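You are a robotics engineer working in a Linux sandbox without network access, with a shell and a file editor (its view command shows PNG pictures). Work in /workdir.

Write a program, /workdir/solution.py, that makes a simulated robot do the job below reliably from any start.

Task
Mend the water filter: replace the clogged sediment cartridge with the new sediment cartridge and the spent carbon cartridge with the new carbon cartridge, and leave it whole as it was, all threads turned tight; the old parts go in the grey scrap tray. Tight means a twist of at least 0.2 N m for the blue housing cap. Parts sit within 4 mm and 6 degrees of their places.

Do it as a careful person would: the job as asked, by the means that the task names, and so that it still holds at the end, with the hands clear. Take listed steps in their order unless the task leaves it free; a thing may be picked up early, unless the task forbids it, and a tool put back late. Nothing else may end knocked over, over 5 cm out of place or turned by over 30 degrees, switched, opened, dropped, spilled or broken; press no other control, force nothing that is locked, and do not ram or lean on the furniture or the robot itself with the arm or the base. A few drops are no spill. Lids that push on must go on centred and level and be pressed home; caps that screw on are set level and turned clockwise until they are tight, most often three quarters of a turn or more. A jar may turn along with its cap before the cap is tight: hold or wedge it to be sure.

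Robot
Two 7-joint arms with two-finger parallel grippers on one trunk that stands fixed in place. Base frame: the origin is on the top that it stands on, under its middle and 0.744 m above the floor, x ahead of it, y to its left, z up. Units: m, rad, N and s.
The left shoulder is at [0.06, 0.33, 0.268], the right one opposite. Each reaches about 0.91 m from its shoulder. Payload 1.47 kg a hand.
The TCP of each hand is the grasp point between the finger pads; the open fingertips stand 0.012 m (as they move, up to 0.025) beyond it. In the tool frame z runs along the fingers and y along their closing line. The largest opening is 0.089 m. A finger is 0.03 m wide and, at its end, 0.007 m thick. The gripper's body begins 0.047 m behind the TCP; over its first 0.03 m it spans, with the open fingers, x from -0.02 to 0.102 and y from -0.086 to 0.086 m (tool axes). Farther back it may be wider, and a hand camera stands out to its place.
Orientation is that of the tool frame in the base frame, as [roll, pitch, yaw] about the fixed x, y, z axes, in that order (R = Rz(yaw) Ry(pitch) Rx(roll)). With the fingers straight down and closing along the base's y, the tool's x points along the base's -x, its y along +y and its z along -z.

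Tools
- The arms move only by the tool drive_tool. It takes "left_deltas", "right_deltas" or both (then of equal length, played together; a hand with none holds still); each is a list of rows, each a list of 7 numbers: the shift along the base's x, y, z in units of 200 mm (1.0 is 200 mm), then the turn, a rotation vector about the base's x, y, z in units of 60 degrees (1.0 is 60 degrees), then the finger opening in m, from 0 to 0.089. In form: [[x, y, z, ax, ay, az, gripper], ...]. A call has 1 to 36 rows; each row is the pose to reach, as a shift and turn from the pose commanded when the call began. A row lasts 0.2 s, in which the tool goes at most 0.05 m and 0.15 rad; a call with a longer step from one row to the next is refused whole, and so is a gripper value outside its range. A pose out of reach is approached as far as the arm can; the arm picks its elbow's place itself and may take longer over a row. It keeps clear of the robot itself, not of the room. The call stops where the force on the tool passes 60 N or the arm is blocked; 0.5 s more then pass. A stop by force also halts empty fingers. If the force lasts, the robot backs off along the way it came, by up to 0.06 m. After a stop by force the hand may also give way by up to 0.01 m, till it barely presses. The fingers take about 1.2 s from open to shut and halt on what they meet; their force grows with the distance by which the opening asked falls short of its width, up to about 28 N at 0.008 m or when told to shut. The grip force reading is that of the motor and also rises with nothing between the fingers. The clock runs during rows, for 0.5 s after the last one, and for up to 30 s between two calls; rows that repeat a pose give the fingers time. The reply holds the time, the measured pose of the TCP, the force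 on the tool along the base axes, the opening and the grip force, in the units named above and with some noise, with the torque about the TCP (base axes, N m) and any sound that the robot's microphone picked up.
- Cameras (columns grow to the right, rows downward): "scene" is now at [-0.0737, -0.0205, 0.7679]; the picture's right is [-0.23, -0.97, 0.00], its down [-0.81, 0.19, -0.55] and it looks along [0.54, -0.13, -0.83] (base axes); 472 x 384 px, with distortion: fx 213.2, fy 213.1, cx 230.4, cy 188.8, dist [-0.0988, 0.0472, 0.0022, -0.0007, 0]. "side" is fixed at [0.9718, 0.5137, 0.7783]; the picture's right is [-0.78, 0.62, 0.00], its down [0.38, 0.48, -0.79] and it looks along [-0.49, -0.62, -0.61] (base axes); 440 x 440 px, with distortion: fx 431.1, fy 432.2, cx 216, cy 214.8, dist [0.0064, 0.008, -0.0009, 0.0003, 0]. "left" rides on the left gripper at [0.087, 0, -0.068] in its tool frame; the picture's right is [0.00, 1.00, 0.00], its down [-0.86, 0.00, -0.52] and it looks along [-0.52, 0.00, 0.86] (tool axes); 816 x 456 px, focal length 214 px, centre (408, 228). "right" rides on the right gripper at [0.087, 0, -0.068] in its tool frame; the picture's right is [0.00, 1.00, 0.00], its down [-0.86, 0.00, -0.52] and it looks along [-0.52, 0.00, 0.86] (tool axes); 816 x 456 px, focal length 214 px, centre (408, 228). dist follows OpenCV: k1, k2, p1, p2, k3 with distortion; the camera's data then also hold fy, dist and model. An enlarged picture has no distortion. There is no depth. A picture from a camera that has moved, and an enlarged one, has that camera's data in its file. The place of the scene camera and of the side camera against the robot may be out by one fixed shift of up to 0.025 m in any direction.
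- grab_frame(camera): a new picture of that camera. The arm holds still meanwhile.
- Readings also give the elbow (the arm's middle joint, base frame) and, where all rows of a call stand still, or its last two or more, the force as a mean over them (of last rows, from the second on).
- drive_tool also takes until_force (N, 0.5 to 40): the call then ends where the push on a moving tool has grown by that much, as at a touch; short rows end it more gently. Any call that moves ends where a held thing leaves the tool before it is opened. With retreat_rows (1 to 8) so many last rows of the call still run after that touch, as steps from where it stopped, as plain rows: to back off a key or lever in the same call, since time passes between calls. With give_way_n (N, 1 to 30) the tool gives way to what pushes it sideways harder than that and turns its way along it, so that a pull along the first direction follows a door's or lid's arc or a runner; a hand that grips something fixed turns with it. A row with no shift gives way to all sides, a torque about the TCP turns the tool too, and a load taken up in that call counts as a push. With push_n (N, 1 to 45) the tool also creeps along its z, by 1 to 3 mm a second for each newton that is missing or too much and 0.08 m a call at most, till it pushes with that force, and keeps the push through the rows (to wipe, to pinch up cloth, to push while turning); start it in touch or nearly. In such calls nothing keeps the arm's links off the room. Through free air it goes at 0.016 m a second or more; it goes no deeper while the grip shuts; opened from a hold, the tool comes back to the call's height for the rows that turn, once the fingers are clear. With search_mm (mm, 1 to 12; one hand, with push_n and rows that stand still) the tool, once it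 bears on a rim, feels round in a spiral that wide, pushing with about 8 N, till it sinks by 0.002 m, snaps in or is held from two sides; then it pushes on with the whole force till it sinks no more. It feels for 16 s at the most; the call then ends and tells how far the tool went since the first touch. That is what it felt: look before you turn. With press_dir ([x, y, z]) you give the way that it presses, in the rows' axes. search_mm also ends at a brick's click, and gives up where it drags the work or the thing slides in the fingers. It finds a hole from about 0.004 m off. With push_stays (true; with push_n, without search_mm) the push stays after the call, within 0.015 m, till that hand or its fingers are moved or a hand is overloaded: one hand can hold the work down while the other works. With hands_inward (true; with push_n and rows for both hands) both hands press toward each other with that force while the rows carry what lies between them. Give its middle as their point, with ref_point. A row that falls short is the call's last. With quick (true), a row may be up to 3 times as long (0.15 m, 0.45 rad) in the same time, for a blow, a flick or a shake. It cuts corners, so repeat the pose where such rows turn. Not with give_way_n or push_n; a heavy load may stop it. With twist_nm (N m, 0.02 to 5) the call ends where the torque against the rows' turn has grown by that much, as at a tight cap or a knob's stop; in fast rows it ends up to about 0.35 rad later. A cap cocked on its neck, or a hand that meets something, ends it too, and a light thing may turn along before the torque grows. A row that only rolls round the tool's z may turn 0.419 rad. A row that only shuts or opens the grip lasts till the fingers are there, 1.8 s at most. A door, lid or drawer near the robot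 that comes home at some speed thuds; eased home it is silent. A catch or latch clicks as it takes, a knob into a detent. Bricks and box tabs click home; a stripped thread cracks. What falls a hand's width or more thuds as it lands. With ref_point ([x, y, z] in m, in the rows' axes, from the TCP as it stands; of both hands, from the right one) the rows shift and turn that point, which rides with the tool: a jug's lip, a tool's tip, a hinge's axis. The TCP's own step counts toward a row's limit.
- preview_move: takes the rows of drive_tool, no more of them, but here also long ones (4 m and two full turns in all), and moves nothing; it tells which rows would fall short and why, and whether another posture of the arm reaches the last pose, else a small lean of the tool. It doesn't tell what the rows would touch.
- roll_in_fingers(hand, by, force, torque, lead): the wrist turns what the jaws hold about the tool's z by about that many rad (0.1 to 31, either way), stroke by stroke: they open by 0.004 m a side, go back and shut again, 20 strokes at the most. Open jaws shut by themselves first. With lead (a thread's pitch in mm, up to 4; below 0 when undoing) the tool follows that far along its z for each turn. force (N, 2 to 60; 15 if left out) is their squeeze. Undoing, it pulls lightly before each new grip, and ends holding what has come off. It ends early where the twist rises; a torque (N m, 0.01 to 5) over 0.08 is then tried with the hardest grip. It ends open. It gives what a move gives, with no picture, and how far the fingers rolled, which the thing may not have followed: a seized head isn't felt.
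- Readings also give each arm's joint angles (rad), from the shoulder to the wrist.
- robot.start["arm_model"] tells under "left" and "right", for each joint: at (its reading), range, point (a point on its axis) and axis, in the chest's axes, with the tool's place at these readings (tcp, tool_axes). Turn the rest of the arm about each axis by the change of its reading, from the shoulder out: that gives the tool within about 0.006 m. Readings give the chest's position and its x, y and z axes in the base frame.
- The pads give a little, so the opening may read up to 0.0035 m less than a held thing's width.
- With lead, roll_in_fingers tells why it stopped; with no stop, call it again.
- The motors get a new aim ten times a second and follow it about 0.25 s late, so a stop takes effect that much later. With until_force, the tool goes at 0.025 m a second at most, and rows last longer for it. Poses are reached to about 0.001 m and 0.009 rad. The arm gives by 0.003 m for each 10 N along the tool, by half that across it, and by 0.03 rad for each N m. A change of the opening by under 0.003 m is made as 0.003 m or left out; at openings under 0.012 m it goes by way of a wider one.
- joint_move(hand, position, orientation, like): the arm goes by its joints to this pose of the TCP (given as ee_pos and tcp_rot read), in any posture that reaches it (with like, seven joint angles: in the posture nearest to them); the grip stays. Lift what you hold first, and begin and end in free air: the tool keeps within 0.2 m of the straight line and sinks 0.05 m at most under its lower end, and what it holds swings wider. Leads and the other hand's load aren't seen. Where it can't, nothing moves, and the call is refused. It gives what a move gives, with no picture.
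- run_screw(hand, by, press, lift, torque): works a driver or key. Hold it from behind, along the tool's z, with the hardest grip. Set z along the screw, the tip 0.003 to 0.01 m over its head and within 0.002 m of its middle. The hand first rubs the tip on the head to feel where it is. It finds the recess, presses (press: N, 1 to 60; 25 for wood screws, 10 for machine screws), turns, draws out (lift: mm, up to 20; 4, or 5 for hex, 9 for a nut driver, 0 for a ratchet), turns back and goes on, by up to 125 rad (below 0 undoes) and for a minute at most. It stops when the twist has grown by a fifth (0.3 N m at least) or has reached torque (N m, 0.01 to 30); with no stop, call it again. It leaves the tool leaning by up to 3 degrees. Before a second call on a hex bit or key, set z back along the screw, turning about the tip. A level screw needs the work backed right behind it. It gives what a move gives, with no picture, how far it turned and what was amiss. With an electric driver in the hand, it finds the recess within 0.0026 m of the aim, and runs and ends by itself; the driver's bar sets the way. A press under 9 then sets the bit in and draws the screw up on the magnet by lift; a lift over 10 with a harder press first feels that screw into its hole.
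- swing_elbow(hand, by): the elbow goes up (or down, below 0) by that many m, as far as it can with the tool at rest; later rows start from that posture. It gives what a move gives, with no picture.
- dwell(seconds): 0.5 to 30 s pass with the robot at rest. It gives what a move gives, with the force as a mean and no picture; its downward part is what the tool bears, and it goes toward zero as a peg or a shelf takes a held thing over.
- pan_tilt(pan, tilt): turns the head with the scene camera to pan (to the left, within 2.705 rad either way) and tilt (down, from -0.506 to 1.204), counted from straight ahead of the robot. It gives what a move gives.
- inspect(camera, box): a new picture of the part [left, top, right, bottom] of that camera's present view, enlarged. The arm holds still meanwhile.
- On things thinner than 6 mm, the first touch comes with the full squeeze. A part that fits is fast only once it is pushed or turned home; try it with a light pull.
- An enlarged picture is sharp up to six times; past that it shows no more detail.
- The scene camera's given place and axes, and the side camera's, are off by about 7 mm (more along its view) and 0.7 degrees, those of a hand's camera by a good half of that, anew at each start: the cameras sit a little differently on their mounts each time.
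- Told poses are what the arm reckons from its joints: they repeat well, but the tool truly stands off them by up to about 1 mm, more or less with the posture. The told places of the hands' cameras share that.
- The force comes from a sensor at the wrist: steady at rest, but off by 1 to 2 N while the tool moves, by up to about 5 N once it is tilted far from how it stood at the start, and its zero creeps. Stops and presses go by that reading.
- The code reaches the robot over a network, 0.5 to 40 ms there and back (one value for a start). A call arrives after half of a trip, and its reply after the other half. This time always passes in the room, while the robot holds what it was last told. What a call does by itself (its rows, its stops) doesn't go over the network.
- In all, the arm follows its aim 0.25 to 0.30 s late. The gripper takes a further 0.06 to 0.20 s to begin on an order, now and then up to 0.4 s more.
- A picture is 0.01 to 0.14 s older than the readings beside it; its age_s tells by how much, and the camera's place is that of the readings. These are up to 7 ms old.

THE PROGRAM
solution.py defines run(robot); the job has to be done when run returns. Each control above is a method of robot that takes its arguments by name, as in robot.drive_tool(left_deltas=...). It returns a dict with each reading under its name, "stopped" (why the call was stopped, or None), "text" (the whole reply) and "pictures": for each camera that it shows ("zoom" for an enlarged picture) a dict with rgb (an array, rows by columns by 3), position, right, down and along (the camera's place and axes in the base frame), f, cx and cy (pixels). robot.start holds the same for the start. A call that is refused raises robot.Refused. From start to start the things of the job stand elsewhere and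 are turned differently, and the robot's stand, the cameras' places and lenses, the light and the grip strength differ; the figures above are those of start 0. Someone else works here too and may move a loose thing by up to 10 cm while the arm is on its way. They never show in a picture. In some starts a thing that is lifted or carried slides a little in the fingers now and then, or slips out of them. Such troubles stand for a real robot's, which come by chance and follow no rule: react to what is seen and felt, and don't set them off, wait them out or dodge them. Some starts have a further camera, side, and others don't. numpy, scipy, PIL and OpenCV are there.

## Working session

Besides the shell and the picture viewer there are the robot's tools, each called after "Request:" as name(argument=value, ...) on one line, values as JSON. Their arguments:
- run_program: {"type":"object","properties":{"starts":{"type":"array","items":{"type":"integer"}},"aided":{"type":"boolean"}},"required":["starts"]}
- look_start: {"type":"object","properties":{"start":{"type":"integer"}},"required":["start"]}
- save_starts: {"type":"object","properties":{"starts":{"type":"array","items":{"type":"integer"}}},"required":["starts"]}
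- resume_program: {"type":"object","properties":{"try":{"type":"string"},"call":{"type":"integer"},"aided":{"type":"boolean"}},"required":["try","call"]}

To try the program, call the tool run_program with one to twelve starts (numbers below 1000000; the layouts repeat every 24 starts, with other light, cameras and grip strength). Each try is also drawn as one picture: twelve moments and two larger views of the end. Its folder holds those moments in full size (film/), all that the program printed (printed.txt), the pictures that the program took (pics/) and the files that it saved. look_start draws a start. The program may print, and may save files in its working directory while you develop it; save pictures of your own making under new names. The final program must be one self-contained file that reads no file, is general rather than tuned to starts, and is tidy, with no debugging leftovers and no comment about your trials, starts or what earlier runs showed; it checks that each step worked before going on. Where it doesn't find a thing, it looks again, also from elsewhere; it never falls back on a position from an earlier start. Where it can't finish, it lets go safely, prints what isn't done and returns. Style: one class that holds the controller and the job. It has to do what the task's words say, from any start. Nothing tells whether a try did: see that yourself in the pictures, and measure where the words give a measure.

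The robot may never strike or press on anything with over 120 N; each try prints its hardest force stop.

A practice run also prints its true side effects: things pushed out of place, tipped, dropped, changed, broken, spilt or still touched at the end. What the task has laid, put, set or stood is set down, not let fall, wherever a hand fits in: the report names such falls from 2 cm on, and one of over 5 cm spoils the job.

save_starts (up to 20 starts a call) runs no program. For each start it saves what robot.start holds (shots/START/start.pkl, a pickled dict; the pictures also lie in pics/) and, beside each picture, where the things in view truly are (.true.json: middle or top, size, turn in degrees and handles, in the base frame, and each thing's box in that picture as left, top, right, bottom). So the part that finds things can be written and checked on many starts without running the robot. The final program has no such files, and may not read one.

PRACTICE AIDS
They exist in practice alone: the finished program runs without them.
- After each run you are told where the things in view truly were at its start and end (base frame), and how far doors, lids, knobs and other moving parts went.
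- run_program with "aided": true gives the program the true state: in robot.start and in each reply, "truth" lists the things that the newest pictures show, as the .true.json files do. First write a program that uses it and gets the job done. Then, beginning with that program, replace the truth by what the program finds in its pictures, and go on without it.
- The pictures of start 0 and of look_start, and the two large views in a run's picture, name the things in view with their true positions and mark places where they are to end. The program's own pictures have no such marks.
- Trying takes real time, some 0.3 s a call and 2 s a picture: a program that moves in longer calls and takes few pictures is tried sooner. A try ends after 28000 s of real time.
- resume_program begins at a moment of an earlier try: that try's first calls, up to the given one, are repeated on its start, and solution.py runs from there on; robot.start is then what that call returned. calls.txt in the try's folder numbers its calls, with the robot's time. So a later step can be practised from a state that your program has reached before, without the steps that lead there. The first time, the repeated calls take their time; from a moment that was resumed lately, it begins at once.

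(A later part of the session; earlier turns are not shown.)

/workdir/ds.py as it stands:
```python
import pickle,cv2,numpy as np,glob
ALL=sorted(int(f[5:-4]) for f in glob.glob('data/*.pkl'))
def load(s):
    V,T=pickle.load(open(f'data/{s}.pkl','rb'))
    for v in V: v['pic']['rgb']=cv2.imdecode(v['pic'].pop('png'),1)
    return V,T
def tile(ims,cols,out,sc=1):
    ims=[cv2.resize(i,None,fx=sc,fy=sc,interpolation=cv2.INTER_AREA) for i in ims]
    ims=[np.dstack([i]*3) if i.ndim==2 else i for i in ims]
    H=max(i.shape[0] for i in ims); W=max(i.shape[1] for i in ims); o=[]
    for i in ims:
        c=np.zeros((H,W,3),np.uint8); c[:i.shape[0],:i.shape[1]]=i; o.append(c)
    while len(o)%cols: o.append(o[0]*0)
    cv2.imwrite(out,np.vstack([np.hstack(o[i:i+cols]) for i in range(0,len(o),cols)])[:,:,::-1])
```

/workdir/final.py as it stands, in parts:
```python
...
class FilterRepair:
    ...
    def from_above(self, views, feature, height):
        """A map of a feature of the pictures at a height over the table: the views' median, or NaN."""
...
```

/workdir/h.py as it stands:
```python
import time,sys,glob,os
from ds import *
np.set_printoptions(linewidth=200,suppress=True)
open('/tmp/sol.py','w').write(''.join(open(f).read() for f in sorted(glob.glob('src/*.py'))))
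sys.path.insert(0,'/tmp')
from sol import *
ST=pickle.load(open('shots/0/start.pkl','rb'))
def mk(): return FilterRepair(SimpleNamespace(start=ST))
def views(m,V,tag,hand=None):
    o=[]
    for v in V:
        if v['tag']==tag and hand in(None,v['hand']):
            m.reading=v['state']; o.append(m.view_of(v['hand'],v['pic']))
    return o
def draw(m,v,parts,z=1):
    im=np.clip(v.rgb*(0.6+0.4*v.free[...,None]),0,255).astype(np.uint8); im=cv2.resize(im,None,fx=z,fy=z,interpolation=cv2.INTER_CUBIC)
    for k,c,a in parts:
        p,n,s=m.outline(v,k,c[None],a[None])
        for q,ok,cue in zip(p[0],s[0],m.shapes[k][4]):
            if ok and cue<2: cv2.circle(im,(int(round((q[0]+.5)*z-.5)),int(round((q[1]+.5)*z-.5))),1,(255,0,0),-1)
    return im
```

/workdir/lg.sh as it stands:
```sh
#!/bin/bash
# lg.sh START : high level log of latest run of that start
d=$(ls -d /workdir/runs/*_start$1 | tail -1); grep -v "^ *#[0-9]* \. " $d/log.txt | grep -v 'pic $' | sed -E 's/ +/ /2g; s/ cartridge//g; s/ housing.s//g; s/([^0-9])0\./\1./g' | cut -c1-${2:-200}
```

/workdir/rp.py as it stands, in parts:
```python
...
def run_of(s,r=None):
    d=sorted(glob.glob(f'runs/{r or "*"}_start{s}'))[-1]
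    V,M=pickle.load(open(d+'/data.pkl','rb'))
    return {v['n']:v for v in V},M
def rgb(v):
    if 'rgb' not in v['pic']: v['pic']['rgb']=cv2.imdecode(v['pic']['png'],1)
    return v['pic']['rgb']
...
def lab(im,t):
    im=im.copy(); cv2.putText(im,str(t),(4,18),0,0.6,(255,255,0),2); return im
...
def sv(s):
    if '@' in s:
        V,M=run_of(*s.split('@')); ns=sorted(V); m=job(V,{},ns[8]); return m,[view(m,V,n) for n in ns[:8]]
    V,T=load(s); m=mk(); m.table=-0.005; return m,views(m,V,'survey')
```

```bash
cd /workdir && cat dev.py rp.py; ls runs | tail -20; ls runs/019_start20 | head -30
```

```text
# ---- dev hooks
import time as _time, pickle as _pickle, traceback as _tb
np.set_printoptions(linewidth=200, suppress=True, precision=4)
def _fmt(x):
    if isinstance(x, SimpleNamespace):
        d = vars(x)
        if 'name' in d: return f"<{x.name} {None if x.centre is None else np.round(x.centre,4)} {np.round(x.axis,2)}>"
        if 'rgb' in d: return 'V'
        if 'width' in d: return f"hold({np.round(x.centre,4)},{np.round(x.axis,3)})"
        if 'pose' in d: return f"plan({x.hand} c{x.cost:.2f} {_fmt(x.hold)} open {x.opening:.3f} {_fmt(x.pose)})"
        if 'cost' in d: return f"goal{np.round(x.centre,3)}"
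        if 'half' in d: return f"solid{np.round(x.centre,3)}"
        return 'NS'
    if isinstance(x, (list, tuple)):
        return '[' + ','.join(_fmt(y) for y in x[:3]) + (f'..{len(x)}' if len(x) > 3 else '') + ']'
    if isinstance(x, np.ndarray): return str(np.round(x, 4)) if x.size < 7 else ('z' + str(np.round(x[:, 2], 2)) if x.shape == (3, 3) else 'A')
    if isinstance(x, (float, np.floating)): return '%.4f' % x
    if callable(x): return getattr(x, '__name__', 'f')
    return str(x)
class _Rob:
    def __init__(s, r): s.r = r; s.start = r.start; s.Refused = r.Refused; s.n = 0; s.V = []; s.job = None; s.T = {}
    def __getattr__(s, name):
        def f(**kw):
            assert s.n < 900 and s.job.reading['time_s'] < 2200
            try: rep = getattr(s.r, name)(**kw)
            except s.Refused as e: print(' ' * s.job._d + 'REFUSED', name, str(e)[:200], {k: np.round(v, 2) for k, v in kw.items() if k in ('like', 'position')}); raise
            s.n += 1; h = s.job.hand; pad = ' ' * s.job._d
            if name == 'preview_move':
                if 'every row is in reach' not in rep: print(pad + f'#{s.n} preview', rep['text'][:260].replace('\n', ' '))
            elif 'time_s' in rep:
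                o = {k: v for k, v in kw.items() if 'deltas' not in k and name != 'joint_move'}
                extra = [l for l in rep['text'].split('\n') if not l.startswith(('left', 'right', 'time_s', 'chest', 'head pan', 'stopped in'))]
                print(pad + f"#{s.n} . {h[0]}{'J' if name=='joint_move' else ''} t{rep['time_s']} p{rep[h+'_ee_pos']} q{np.round(rep[h+'_joint angles'],2).tolist()} F{rep[h+'_ft_force']} T{rep[h+'_wrist_torque']} w{rep[h+'_width']} g{rep[h+'_grasp_force']} ez{rep[h+'_elbow'][2]:.2f}", o or '', 'STOP ' + rep['stopped'][:110] if rep['stopped'] else '', extra[1:] or '')
            elif name == 'grab_frame':
                p = rep['pictures'][h]; d = {k: v for k, v in p.items() if k != 'rgb'}; d['png'] = cv2.imencode('.jpg', p['rgb'], [1, 96])[1]
                j = s.job
                st = {k: getattr(j, k) for k in ('mount', 'scale', 'table', 'filter', 'tray', 'parts', 'held', 'hand')}
                s.V.append(dict(n=s.n, tag='x', hand=h, pic=d, state={k: v for k, v in j.reading.items() if k not in ('pictures', 'text', 'truth')}, truth=rep.get('truth'), job=_pickle.dumps(st)))
                o = []
                for t in rep.get('truth') or []:
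                    if 'centre' in t:
                        key = (t['name'], tuple(t['centre']), t['tilt'])
                        if not any(k[0] == key[0] and np.abs(np.subtract(k[1], key[1])).max() < 0.0015 and abs(k[2] - key[2]) < 2 for k in s.T):
                            s.T[key] = 1; o.append(f"{t['name'][:12]}{t['centre']}y{t['yaw']:.0f}t{t['tilt']}")
                print(pad + f'#{s.n} pic', 'TRUE ' + ' '.join(o) if o else '')
            return rep
        return f
def _wrap(name):
    g = getattr(FilterRepair, name)
    def f(self, *a, **k):
        big = name in _BIG
        if big: print(' ' * self._d + f'> {name}', *map(_fmt, a))
        self._d += 1; t = _time.process_time()
        try: r = g(self, *a, **k)
        except RuntimeError as e:
            if not hasattr(e, 'told'): print(' ' * self._d + f'!! {name}: {e}'); e.told = 1
            raise
        finally: self._d -= 1
        if not big: print(' ' * self._d + f'= {name}', *[_fmt(x) for x in a if not isinstance(x, list)], '->', _fmt(r), f'{self.filter}' if 'filter' in name else '', f's{self.scale:.3f} z{self.table:.4f}' if name == 'calibrate' else '', '(%.1fs)' % (_time.process_time() - t))
        return r
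    f.__name__ = name
    setattr(FilterRepair, name, f)
_BIG = 'survey locate take restand unscrew screw open_housing scrap_old insert_new close_housing pick set_down recover push_clear stand_up tighten scan abandon'.split()
for _n in _BIG + 'calibrate orient_filter find_tray search polish refit_filter plan lower comes_away carry_to in_sight find_leaflet'.split():
    if hasattr(FilterRepair, _n): _wrap(_n)
def run(robot):
    import sys
    out = sys.stdout; sys.stdout = open('log.txt', 'w')
    r = _Rob(robot); j = r.job = FilterRepair(r); j._d = 0; t = _time.time()
    try: (_exp if '_exp' in globals() else FilterRepair.work)(j)
    except Exception: print('EXC', _tb.format_exc()[-900:])
    _pickle.dump((r.V, dict(scenery=j.scenery, plain=j.plain)), open('data.pkl', 'wb'))
    sys.stdout.close(); sys.stdout = out
    print(''.join(l[:110].rstrip() + ' | ' for l in open('log.txt') if l.startswith(('Trouble', 'FAILED', 'DONE', 'EXC', 'Not ', 'The ')))[-700:], 'sim', j.reading['time_s'], 'wall %.0f' % (_time.time() - t))
from h import *
def run_of(s,r=None):
    d=sorted(glob.glob(f'runs/{r or "*"}_start{s}'))[-1]
    V,M=pickle.load(open(d+'/data.pkl','rb'))
    return {v['n']:v for v in V},M
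def rgb(v):
    if 'rgb' not in v['pic']: v['pic']['rgb']=cv2.imdecode(v['pic']['png'],1)
    return v['pic']['rgb']
def job(V,M,n):
    m=mk(); v=V[n]; rgb(v)
    for k,x in {**pickle.loads(v['job']),**M}.items(): setattr(m,k,x)
    m.caps,m.new,m.old=m.parts[:3],m.parts[3:5],m.parts[5:]
    m.reading=v['state']; m.aim={h:m.measured(h) for h in SHOULDER}
    return m
def view(m,V,n):
    v=V[n]; rgb(v); r=m.reading; m.reading=v['state']; o=m.view_of(v['hand'],v['pic']); m.reading=r; return o
def lab(im,t):
    im=im.copy(); cv2.putText(im,str(t),(4,18),0,0.6,(255,255,0),2); return im
if __name__=='__main__':
    s=sys.argv[1]; V,M=run_of(*s.split('@'))
    tile([lab(rgb(V[int(n)]),n) for n in sys.argv[4:]],int(sys.argv[2]),'v/a.png',float(sys.argv[3]))
def sv(s):
    if '@' in s:
        V,M=run_of(*s.split('@')); ns=sorted(V); m=job(V,{},ns[8]); return m,[view(m,V,n) for n in ns[:8]]
    V,T=load(s); m=mk(); m.table=-0.005; return m,views(m,V,'survey')
015_start7
015_start9
016_start7
017_start11
017_start13
017_start14
017_start16
017_start17
017_start2
017_start3
017_start7
018_start13
019_start11
019_start18
019_start20
019_start21
019_start22
019_start23
019_start39
019_start63
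calls.txt
data.pkl
film
film.png
log.txt
pics
printed.txt
solution.py
```

```bash
cd /workdir && ./lg.sh 20 170 | tail -60
```

```text
  = lower [[ .404 -.14 .0704],z[ . . -1.]] .0200 -> .0007 (.0s)
  #82 pic TRUE blue housing[.404, -.14, .029]y177t0
  = in_sight <sediment cap [ .4051 -.1399 .0292] [-. . 1.]> -> True (.0s)
> scrap_old 0
 > take <clogged sediment [ .573 -.1386 .0859] [. . 1.]> [goal[.648 .181 .059],goal[.618 .18 .059],goal[.528 .178 .059]..12]
  = refit_filter -> True [ .5739 -.0538 7.8438] (.4s)
  = plan <clogged sediment [ .573 -.1386 .0859] [. . 1.]> -> plan(right c1.13 hold([-.0192 . .0598],[ .389 -. -.921]) open .068 [[ .569 -.1425 .1484],z[ .28 .28 -.92]]) (
  > pick plan(right c1.13 hold([-.0192 . .0598],[ .389 -. -.921]) open .068 [[ .569 -.1425 .1484],z[ .28 .28 -.92]]) [V,V]
   = refit_filter -> True [ .5739 -.0538 7.8433] (.6s)
The forced drop clogged sedime [ .05 -.02 . ]
   !! pick: the clogged sediment slipped out of the fingers
Trouble: the clogged sediment slipped out of the fingers.
> recover
 #108 pic TRUE clogged sedi[.866, -.262, -.723]y78t90
 = refit_filter -> True [ .5737 -.0538 7.8463] (.4s)
> scrap_old 0
 = find_tray [.572 .224 .0123] -> solid[.568 .224 .012] (.3s)
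 > take <clogged sediment [ .6277 -.1725 .0343] [. . 1.]> [goal[.644 .181 .059],goal[.614 .18 .059],goal[.524 .178 .059]..12]
  > locate <clogged sediment [ .6277 -.1725 .0343] [. . 1.]>
   = search <clogged sediment [ .6277 -.1725 .0343] [. . 1.]> [ .6277 -.1725 .0343] -> [[.2170,[ .7604 -.2698 .028 ],[ .0575 .9748 -.2156]],[.1910,[ .7642 -.2725 .0192],[
   > scan .0000
   = search <clogged sediment [ .6277 -.1725 .0343] [. . 1.]> -> [[.3102,[.7086 .5956 .0145],[.1046 .9945 . ]],[.3028,[.7056 .5955 .0165],[.0761 .9971 . ]],[.3000,[.7097 
   !! locate: the arm was stopped: stopped (left hand): the force on the tool passed its limit at 74 N (the readings are from after the stop); the commanded pose is now t
Trouble: the arm was stopped: stopped (left hand): the force on the tool passed its limit at 74 N (the readings are from after the stop); the commanded pose is now the me
> recover
 #153 pic TRUE water filter[.168, .001, .128]y87t0
 = refit_filter -> True [ .5737 -.0538 7.8463] (.4s)
> scrap_old 0
 = find_tray [.568 .224 .0123] -> solid[.568 .224 .012] (.4s)
 > take <clogged sediment [.7086 .5956 .0145] [.1 .99 . ]> [goal[.644 .181 .059],goal[.614 .18 .059],goal[.524 .178 .059]..12]
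  > locate <clogged sediment [.7086 .5956 .0145] [.1 .99 . ]>
   !! locate: the arm was stopped: stopped (left hand): the force on the tool passed its limit at 62 N (the readings are from after the stop); the commanded pose is now t
Trouble: the arm was stopped: stopped (left hand): the force on the tool passed its limit at 62 N (the readings are from after the stop); the commanded pose is now the me
> recover
 = refit_filter -> True [ .5736 -.0538 7.8465] (.5s)
> scrap_old 0
 = find_tray [.568 .224 .0123] -> solid[.568 .224 .012] (.4s)
 > take <clogged sediment [.7086 .5956 .0145] [.1 .99 . ]> [goal[.644 .181 .059],goal[.614 .18 .059],goal[.524 .178 .059]..12]
  > locate <clogged sediment [.7086 .5956 .0145] [.1 .99 . ]>
   !! locate: the arm was stopped: stopped (left hand): the force on the tool passed its limit at 89 N (the readings are from after the stop); the commanded pose is now t
Trouble: the arm was stopped: stopped (left hand): the force on the tool passed its limit at 89 N (the readings are from after the stop); the commanded pose is now the me
> recover
 = refit_filter -> True [ .5737 -.0538 7.8453] (.5s)
> scrap_old 0
 = find_tray [.568 .224 .0123] -> solid[.568 .224 .012] (.4s)
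 > take <clogged sediment [.7086 .5956 .0145] [.1 .99 . ]> [goal[.644 .181 .059],goal[.614 .18 .059],goal[.524 .178 .059]..12]
  > locate <clogged sediment [.7086 .5956 .0145] [.1 .99 . ]>
   !! locate: the arm was stopped: stopped (left hand): the force on the tool passed its limit at 113 N (the readings are from after the stop); the commanded pose is now 
Trouble: the arm was stopped: stopped (left hand): the force on the tool passed its limit at 113 N (the readings are from after the stop); the commanded pose is now the m
> recover
 = refit_filter -> True [ .5734 -.0538 7.8488] (.6s)
> scrap_old 0
 = find_tray [.568 .224 .0123] -> solid[.568 .224 .012] (.3s)
 > take <clogged sediment [.7086 .5956 .0145] [.1 .99 . ]> [goal[.644 .181 .059],goal[.614 .18 .059],goal[.524 .178 .059]..12]
  > locate <clogged sediment [.7086 .5956 .0145] [.1 .99 . ]>
   !! locate: the arm was stopped: stopped (left hand): the force on the tool passed its limit at 143 N (the readings are from after the stop); the commanded pose is now 
Trouble: the arm was stopped: stopped (left hand): the force on the tool passed its limit at 143 N (the readings are from after the stop); the commanded pose is now the m
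> recover
 = refit_filter -> True [ .5734 -.0538 7.8488] (.4s)
Not done: scrap the old sediment, put in the new sediment, close the sediment housing, open the carbon housing, scrap the old carbon, put in the new carbon, close the car
```

```bash
cd /workdir && ls runs/019_start20/film; grep -n "STOP" runs/019_start20/log.txt | grep "passed its limit" | cut -c1-260; python3 -c "
from rp import *
V,M=run_of('20','019'); print([ (n,V[n]['hand'],np.round(V[n]['pic']['position'],2).tolist()) for n in V if 115<n<156])
"
```

```text
00_0s.png
01_20s.png
02_71s.png
03_88s.png
04_106s.png
05_130s.png
06_147s.png
07_174s.png
08_207s.png
09_254s.png
10_297s.png
11_340s.png
193:   #150 . lJ t260.9 p[0.6273, 0.5851, 0.191] q[-0.36, 0.3, -0.06, 1.92, -0.03, 0.52, 0.45] F[-0.6, 0.0, -0.2] T[0.0, -0.08, 0.02] w0.0888 g0.1 ez0.53  STOP stopped (left hand): the force on the tool passed its limit at 74 N (the readings are from after the
215:   #164 . lJ t277.6 p[0.6277, 0.5849, 0.1912] q[-0.4, 0.3, -0.02, 1.92, -0.05, 0.52, 0.47] F[0.4, 0.6, -0.1] T[-0.08, 0.03, -0.03] w0.0888 g0.0 ez0.53  STOP stopped (left hand): the force on the tool passed its limit at 62 N (the readings are from after th
237:   #178 . lJ t294.9 p[0.6281, 0.5848, 0.191] q[-0.4, 0.3, -0.02, 1.92, -0.04, 0.52, 0.46] F[-0.3, 0.7, -0.6] T[-0.07, -0.1, -0.02] w0.0888 g0.0 ez0.53  STOP stopped (left hand): the force on the tool passed its limit at 89 N (the readings are from after th
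259:   #192 . lJ t311.8 p[0.6275, 0.5854, 0.1903] q[-0.39, 0.3, -0.03, 1.92, -0.04, 0.52, 0.45] F[-1.0, -0.8, 0.2] T[0.16, -0.19, -0.01] w0.0888 g0.1 ez0.53  STOP stopped (left hand): the force on the tool passed its limit at 113 N (the readings are from after
281:   #206 . lJ t329.9 p[0.6272, 0.5856, 0.1907] q[-0.41, 0.3, -0.01, 1.92, -0.05, 0.52, 0.45] F[0.0, 0.0, -0.4] T[-0.01, -0.03, -0.11] w0.0888 g0.1 ez0.53  STOP stopped (left hand): the force on the tool passed its limit at 143 N (the readings are from after
[(117, 'left', [0.64, 0.23, 0.32]), (121, 'right', [0.55, -0.26, 0.29]), (124, 'right', [0.71, -0.08, 0.29]), (127, 'right', [0.33, -0.02, 0.45]), (129, 'right', [0.64, -0.08, 0.48]), (131, 'right', [0.67, -0.46, 0.47]), (134, 'right', [0.43, -0.43, 0.47]), (137, 'left', [0.44, 0.43, 0.47]), (140, 'left', [0.67, 0.46, 0.47]), (142, 'left', [0.64, 0.09, 0.48]), (144, 'left', [0.34, 0.02, 0.45]), (147, 'left', [0.69, 0.43, 0.28]), (149, 'left', [0.62, 0.6, 0.28]), (153, 'left', [0.64, -0.05, 0.34]), (155, 'left', [0.5, -0.05, 0.34])]
```

View /workdir/runs/019_start20/film.png

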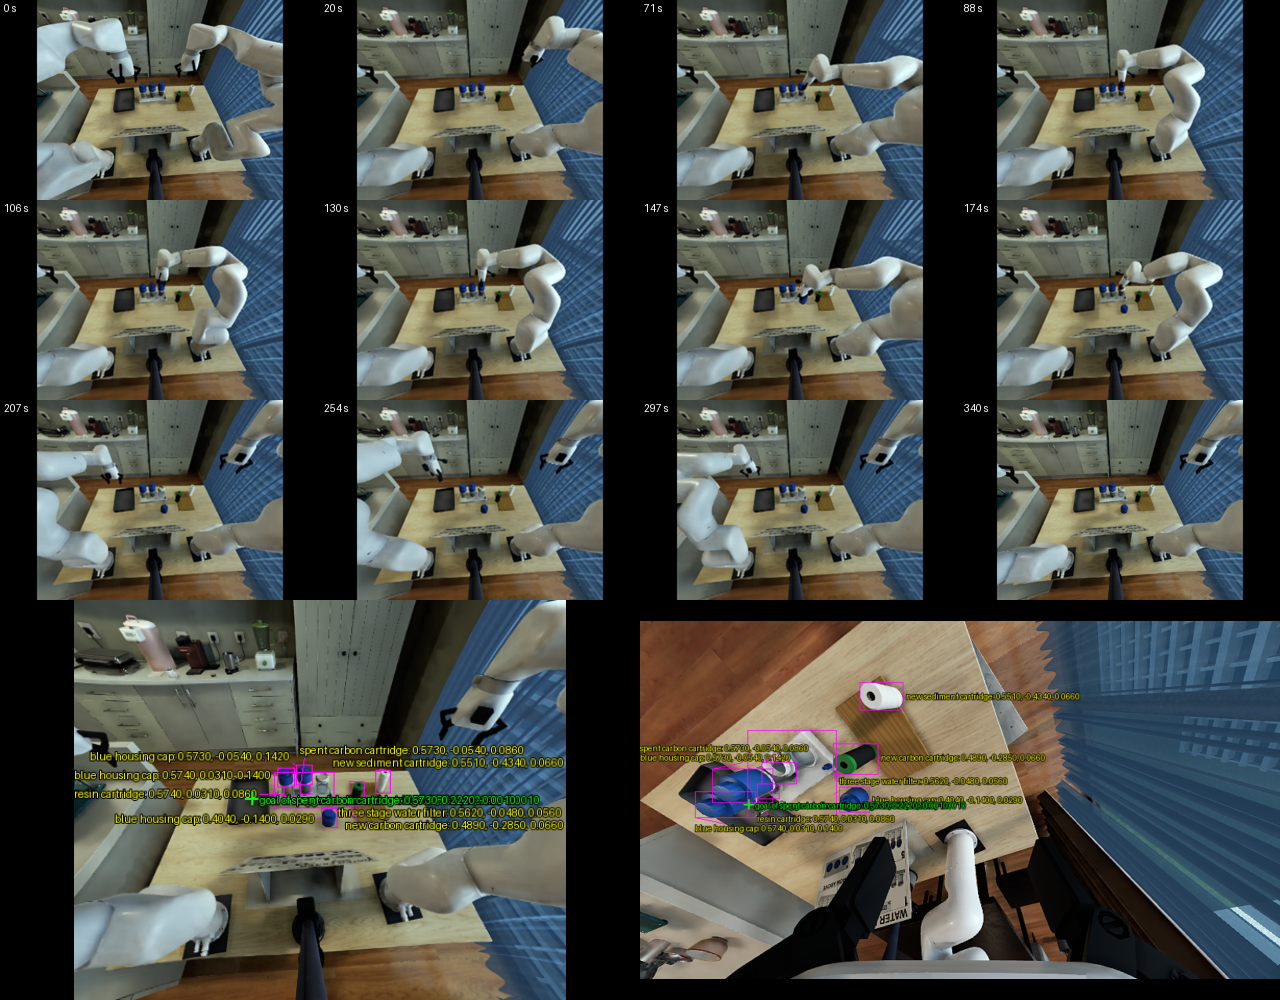

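```bash
cd /workdir && python3 rp.py 20@019 2 0.75 140 147 149 131
```

```text
(no output)
```

View /workdir/v/a.png

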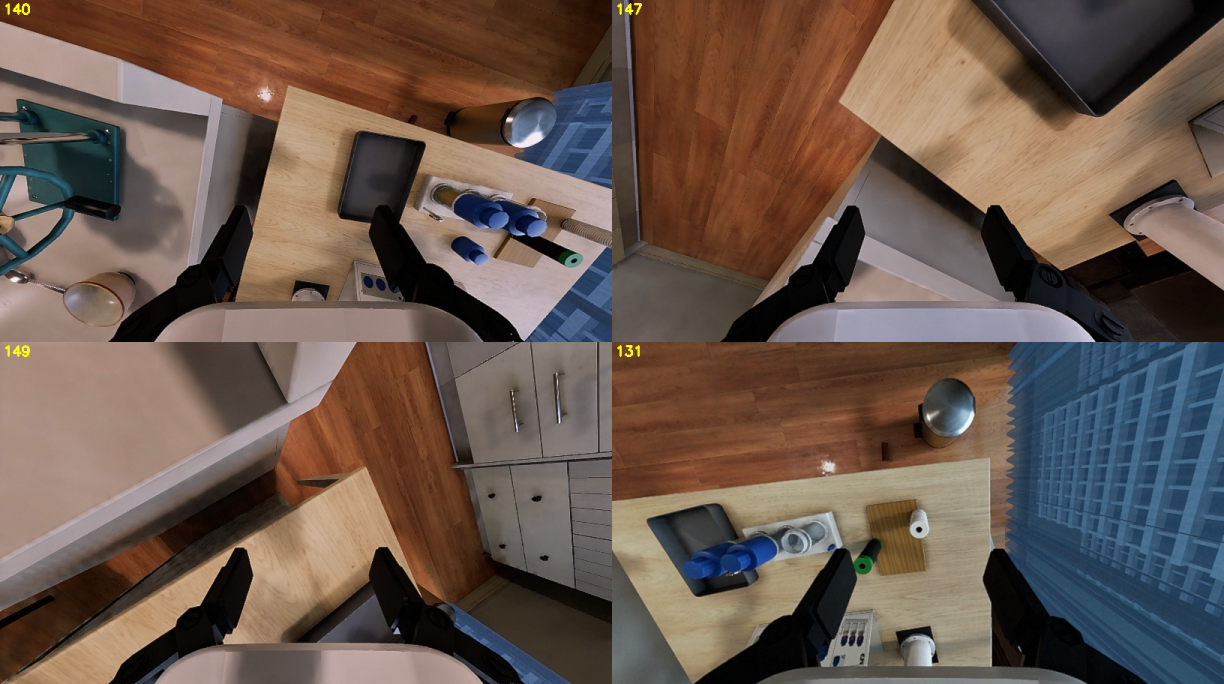

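```bash
cd /workdir && cat h.py && cat > t20.py <<'E'
from rp import *
ims=[]
for s in range(24):
    c=[d for k in (s,s+24,s+48) for d in glob.glob(f'runs/*_start{k}') if os.path.exists(d+'/data.pkl')]
    ok=False
    for d in sorted(c)[::-1]:
        try:
            r,k=d.split('/')[1].split('_start'); m,vs=sv(f'{k}@{r}'); ok=True; break
        except Exception as e: pass
    if not ok:
        try: m,vs=sv(str(s))
        except Exception as e: print('none',s); continue
    im=np.dstack([np.nan_to_num(m.from_above(vs,lambda rgb:np.ascontiguousarray(rgb[...,i]),0.0)) for i in range(3)]).astype(np.uint8)
    im=np.ascontiguousarray(im)
    for y in (-0.6,-0.5,0.5,0.6): im[::3,int((y+0.8)/0.004)]=(255,0,0)
    for x in (0.7,0.8,0.9): im[int((x+0.1)/0.004),::3]=(255,0,0)
    ims.append(lab(im[::-1,::-1],s))
tile(ims,5,'v/a.png',0.75)
E
sed -i '1s/^/import os\n/' t20.py; timeout 500 python3 t20.py
```

```text
import time,sys,glob,os
from ds import *
np.set_printoptions(linewidth=200,suppress=True)
open('/tmp/sol.py','w').write(''.join(open(f).read() for f in sorted(glob.glob('src/*.py'))))
sys.path.insert(0,'/tmp')
from sol import *
ST=pickle.load(open('shots/0/start.pkl','rb'))
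def mk(): return FilterRepair(SimpleNamespace(start=ST))
def views(m,V,tag,hand=None):
    o=[]
    for v in V:
        if v['tag']==tag and hand in(None,v['hand']):
            m.reading=v['state']; o.append(m.view_of(v['hand'],v['pic']))
    return o
def draw(m,v,parts,z=1):
    im=np.clip(v.rgb*(0.6+0.4*v.free[...,None]),0,255).astype(np.uint8); im=cv2.resize(im,None,fx=z,fy=z,interpolation=cv2.INTER_CUBIC)
    for k,c,a in parts:
        p,n,s=m.outline(v,k,c[None],a[None])
        for q,ok,cue in zip(p[0],s[0],m.shapes[k][4]):
            if ok and cue<2: cv2.circle(im,(int(round((q[0]+.5)*z-.5)),int(round((q[1]+.5)*z-.5))),1,(255,0,0),-1)
    return im
```

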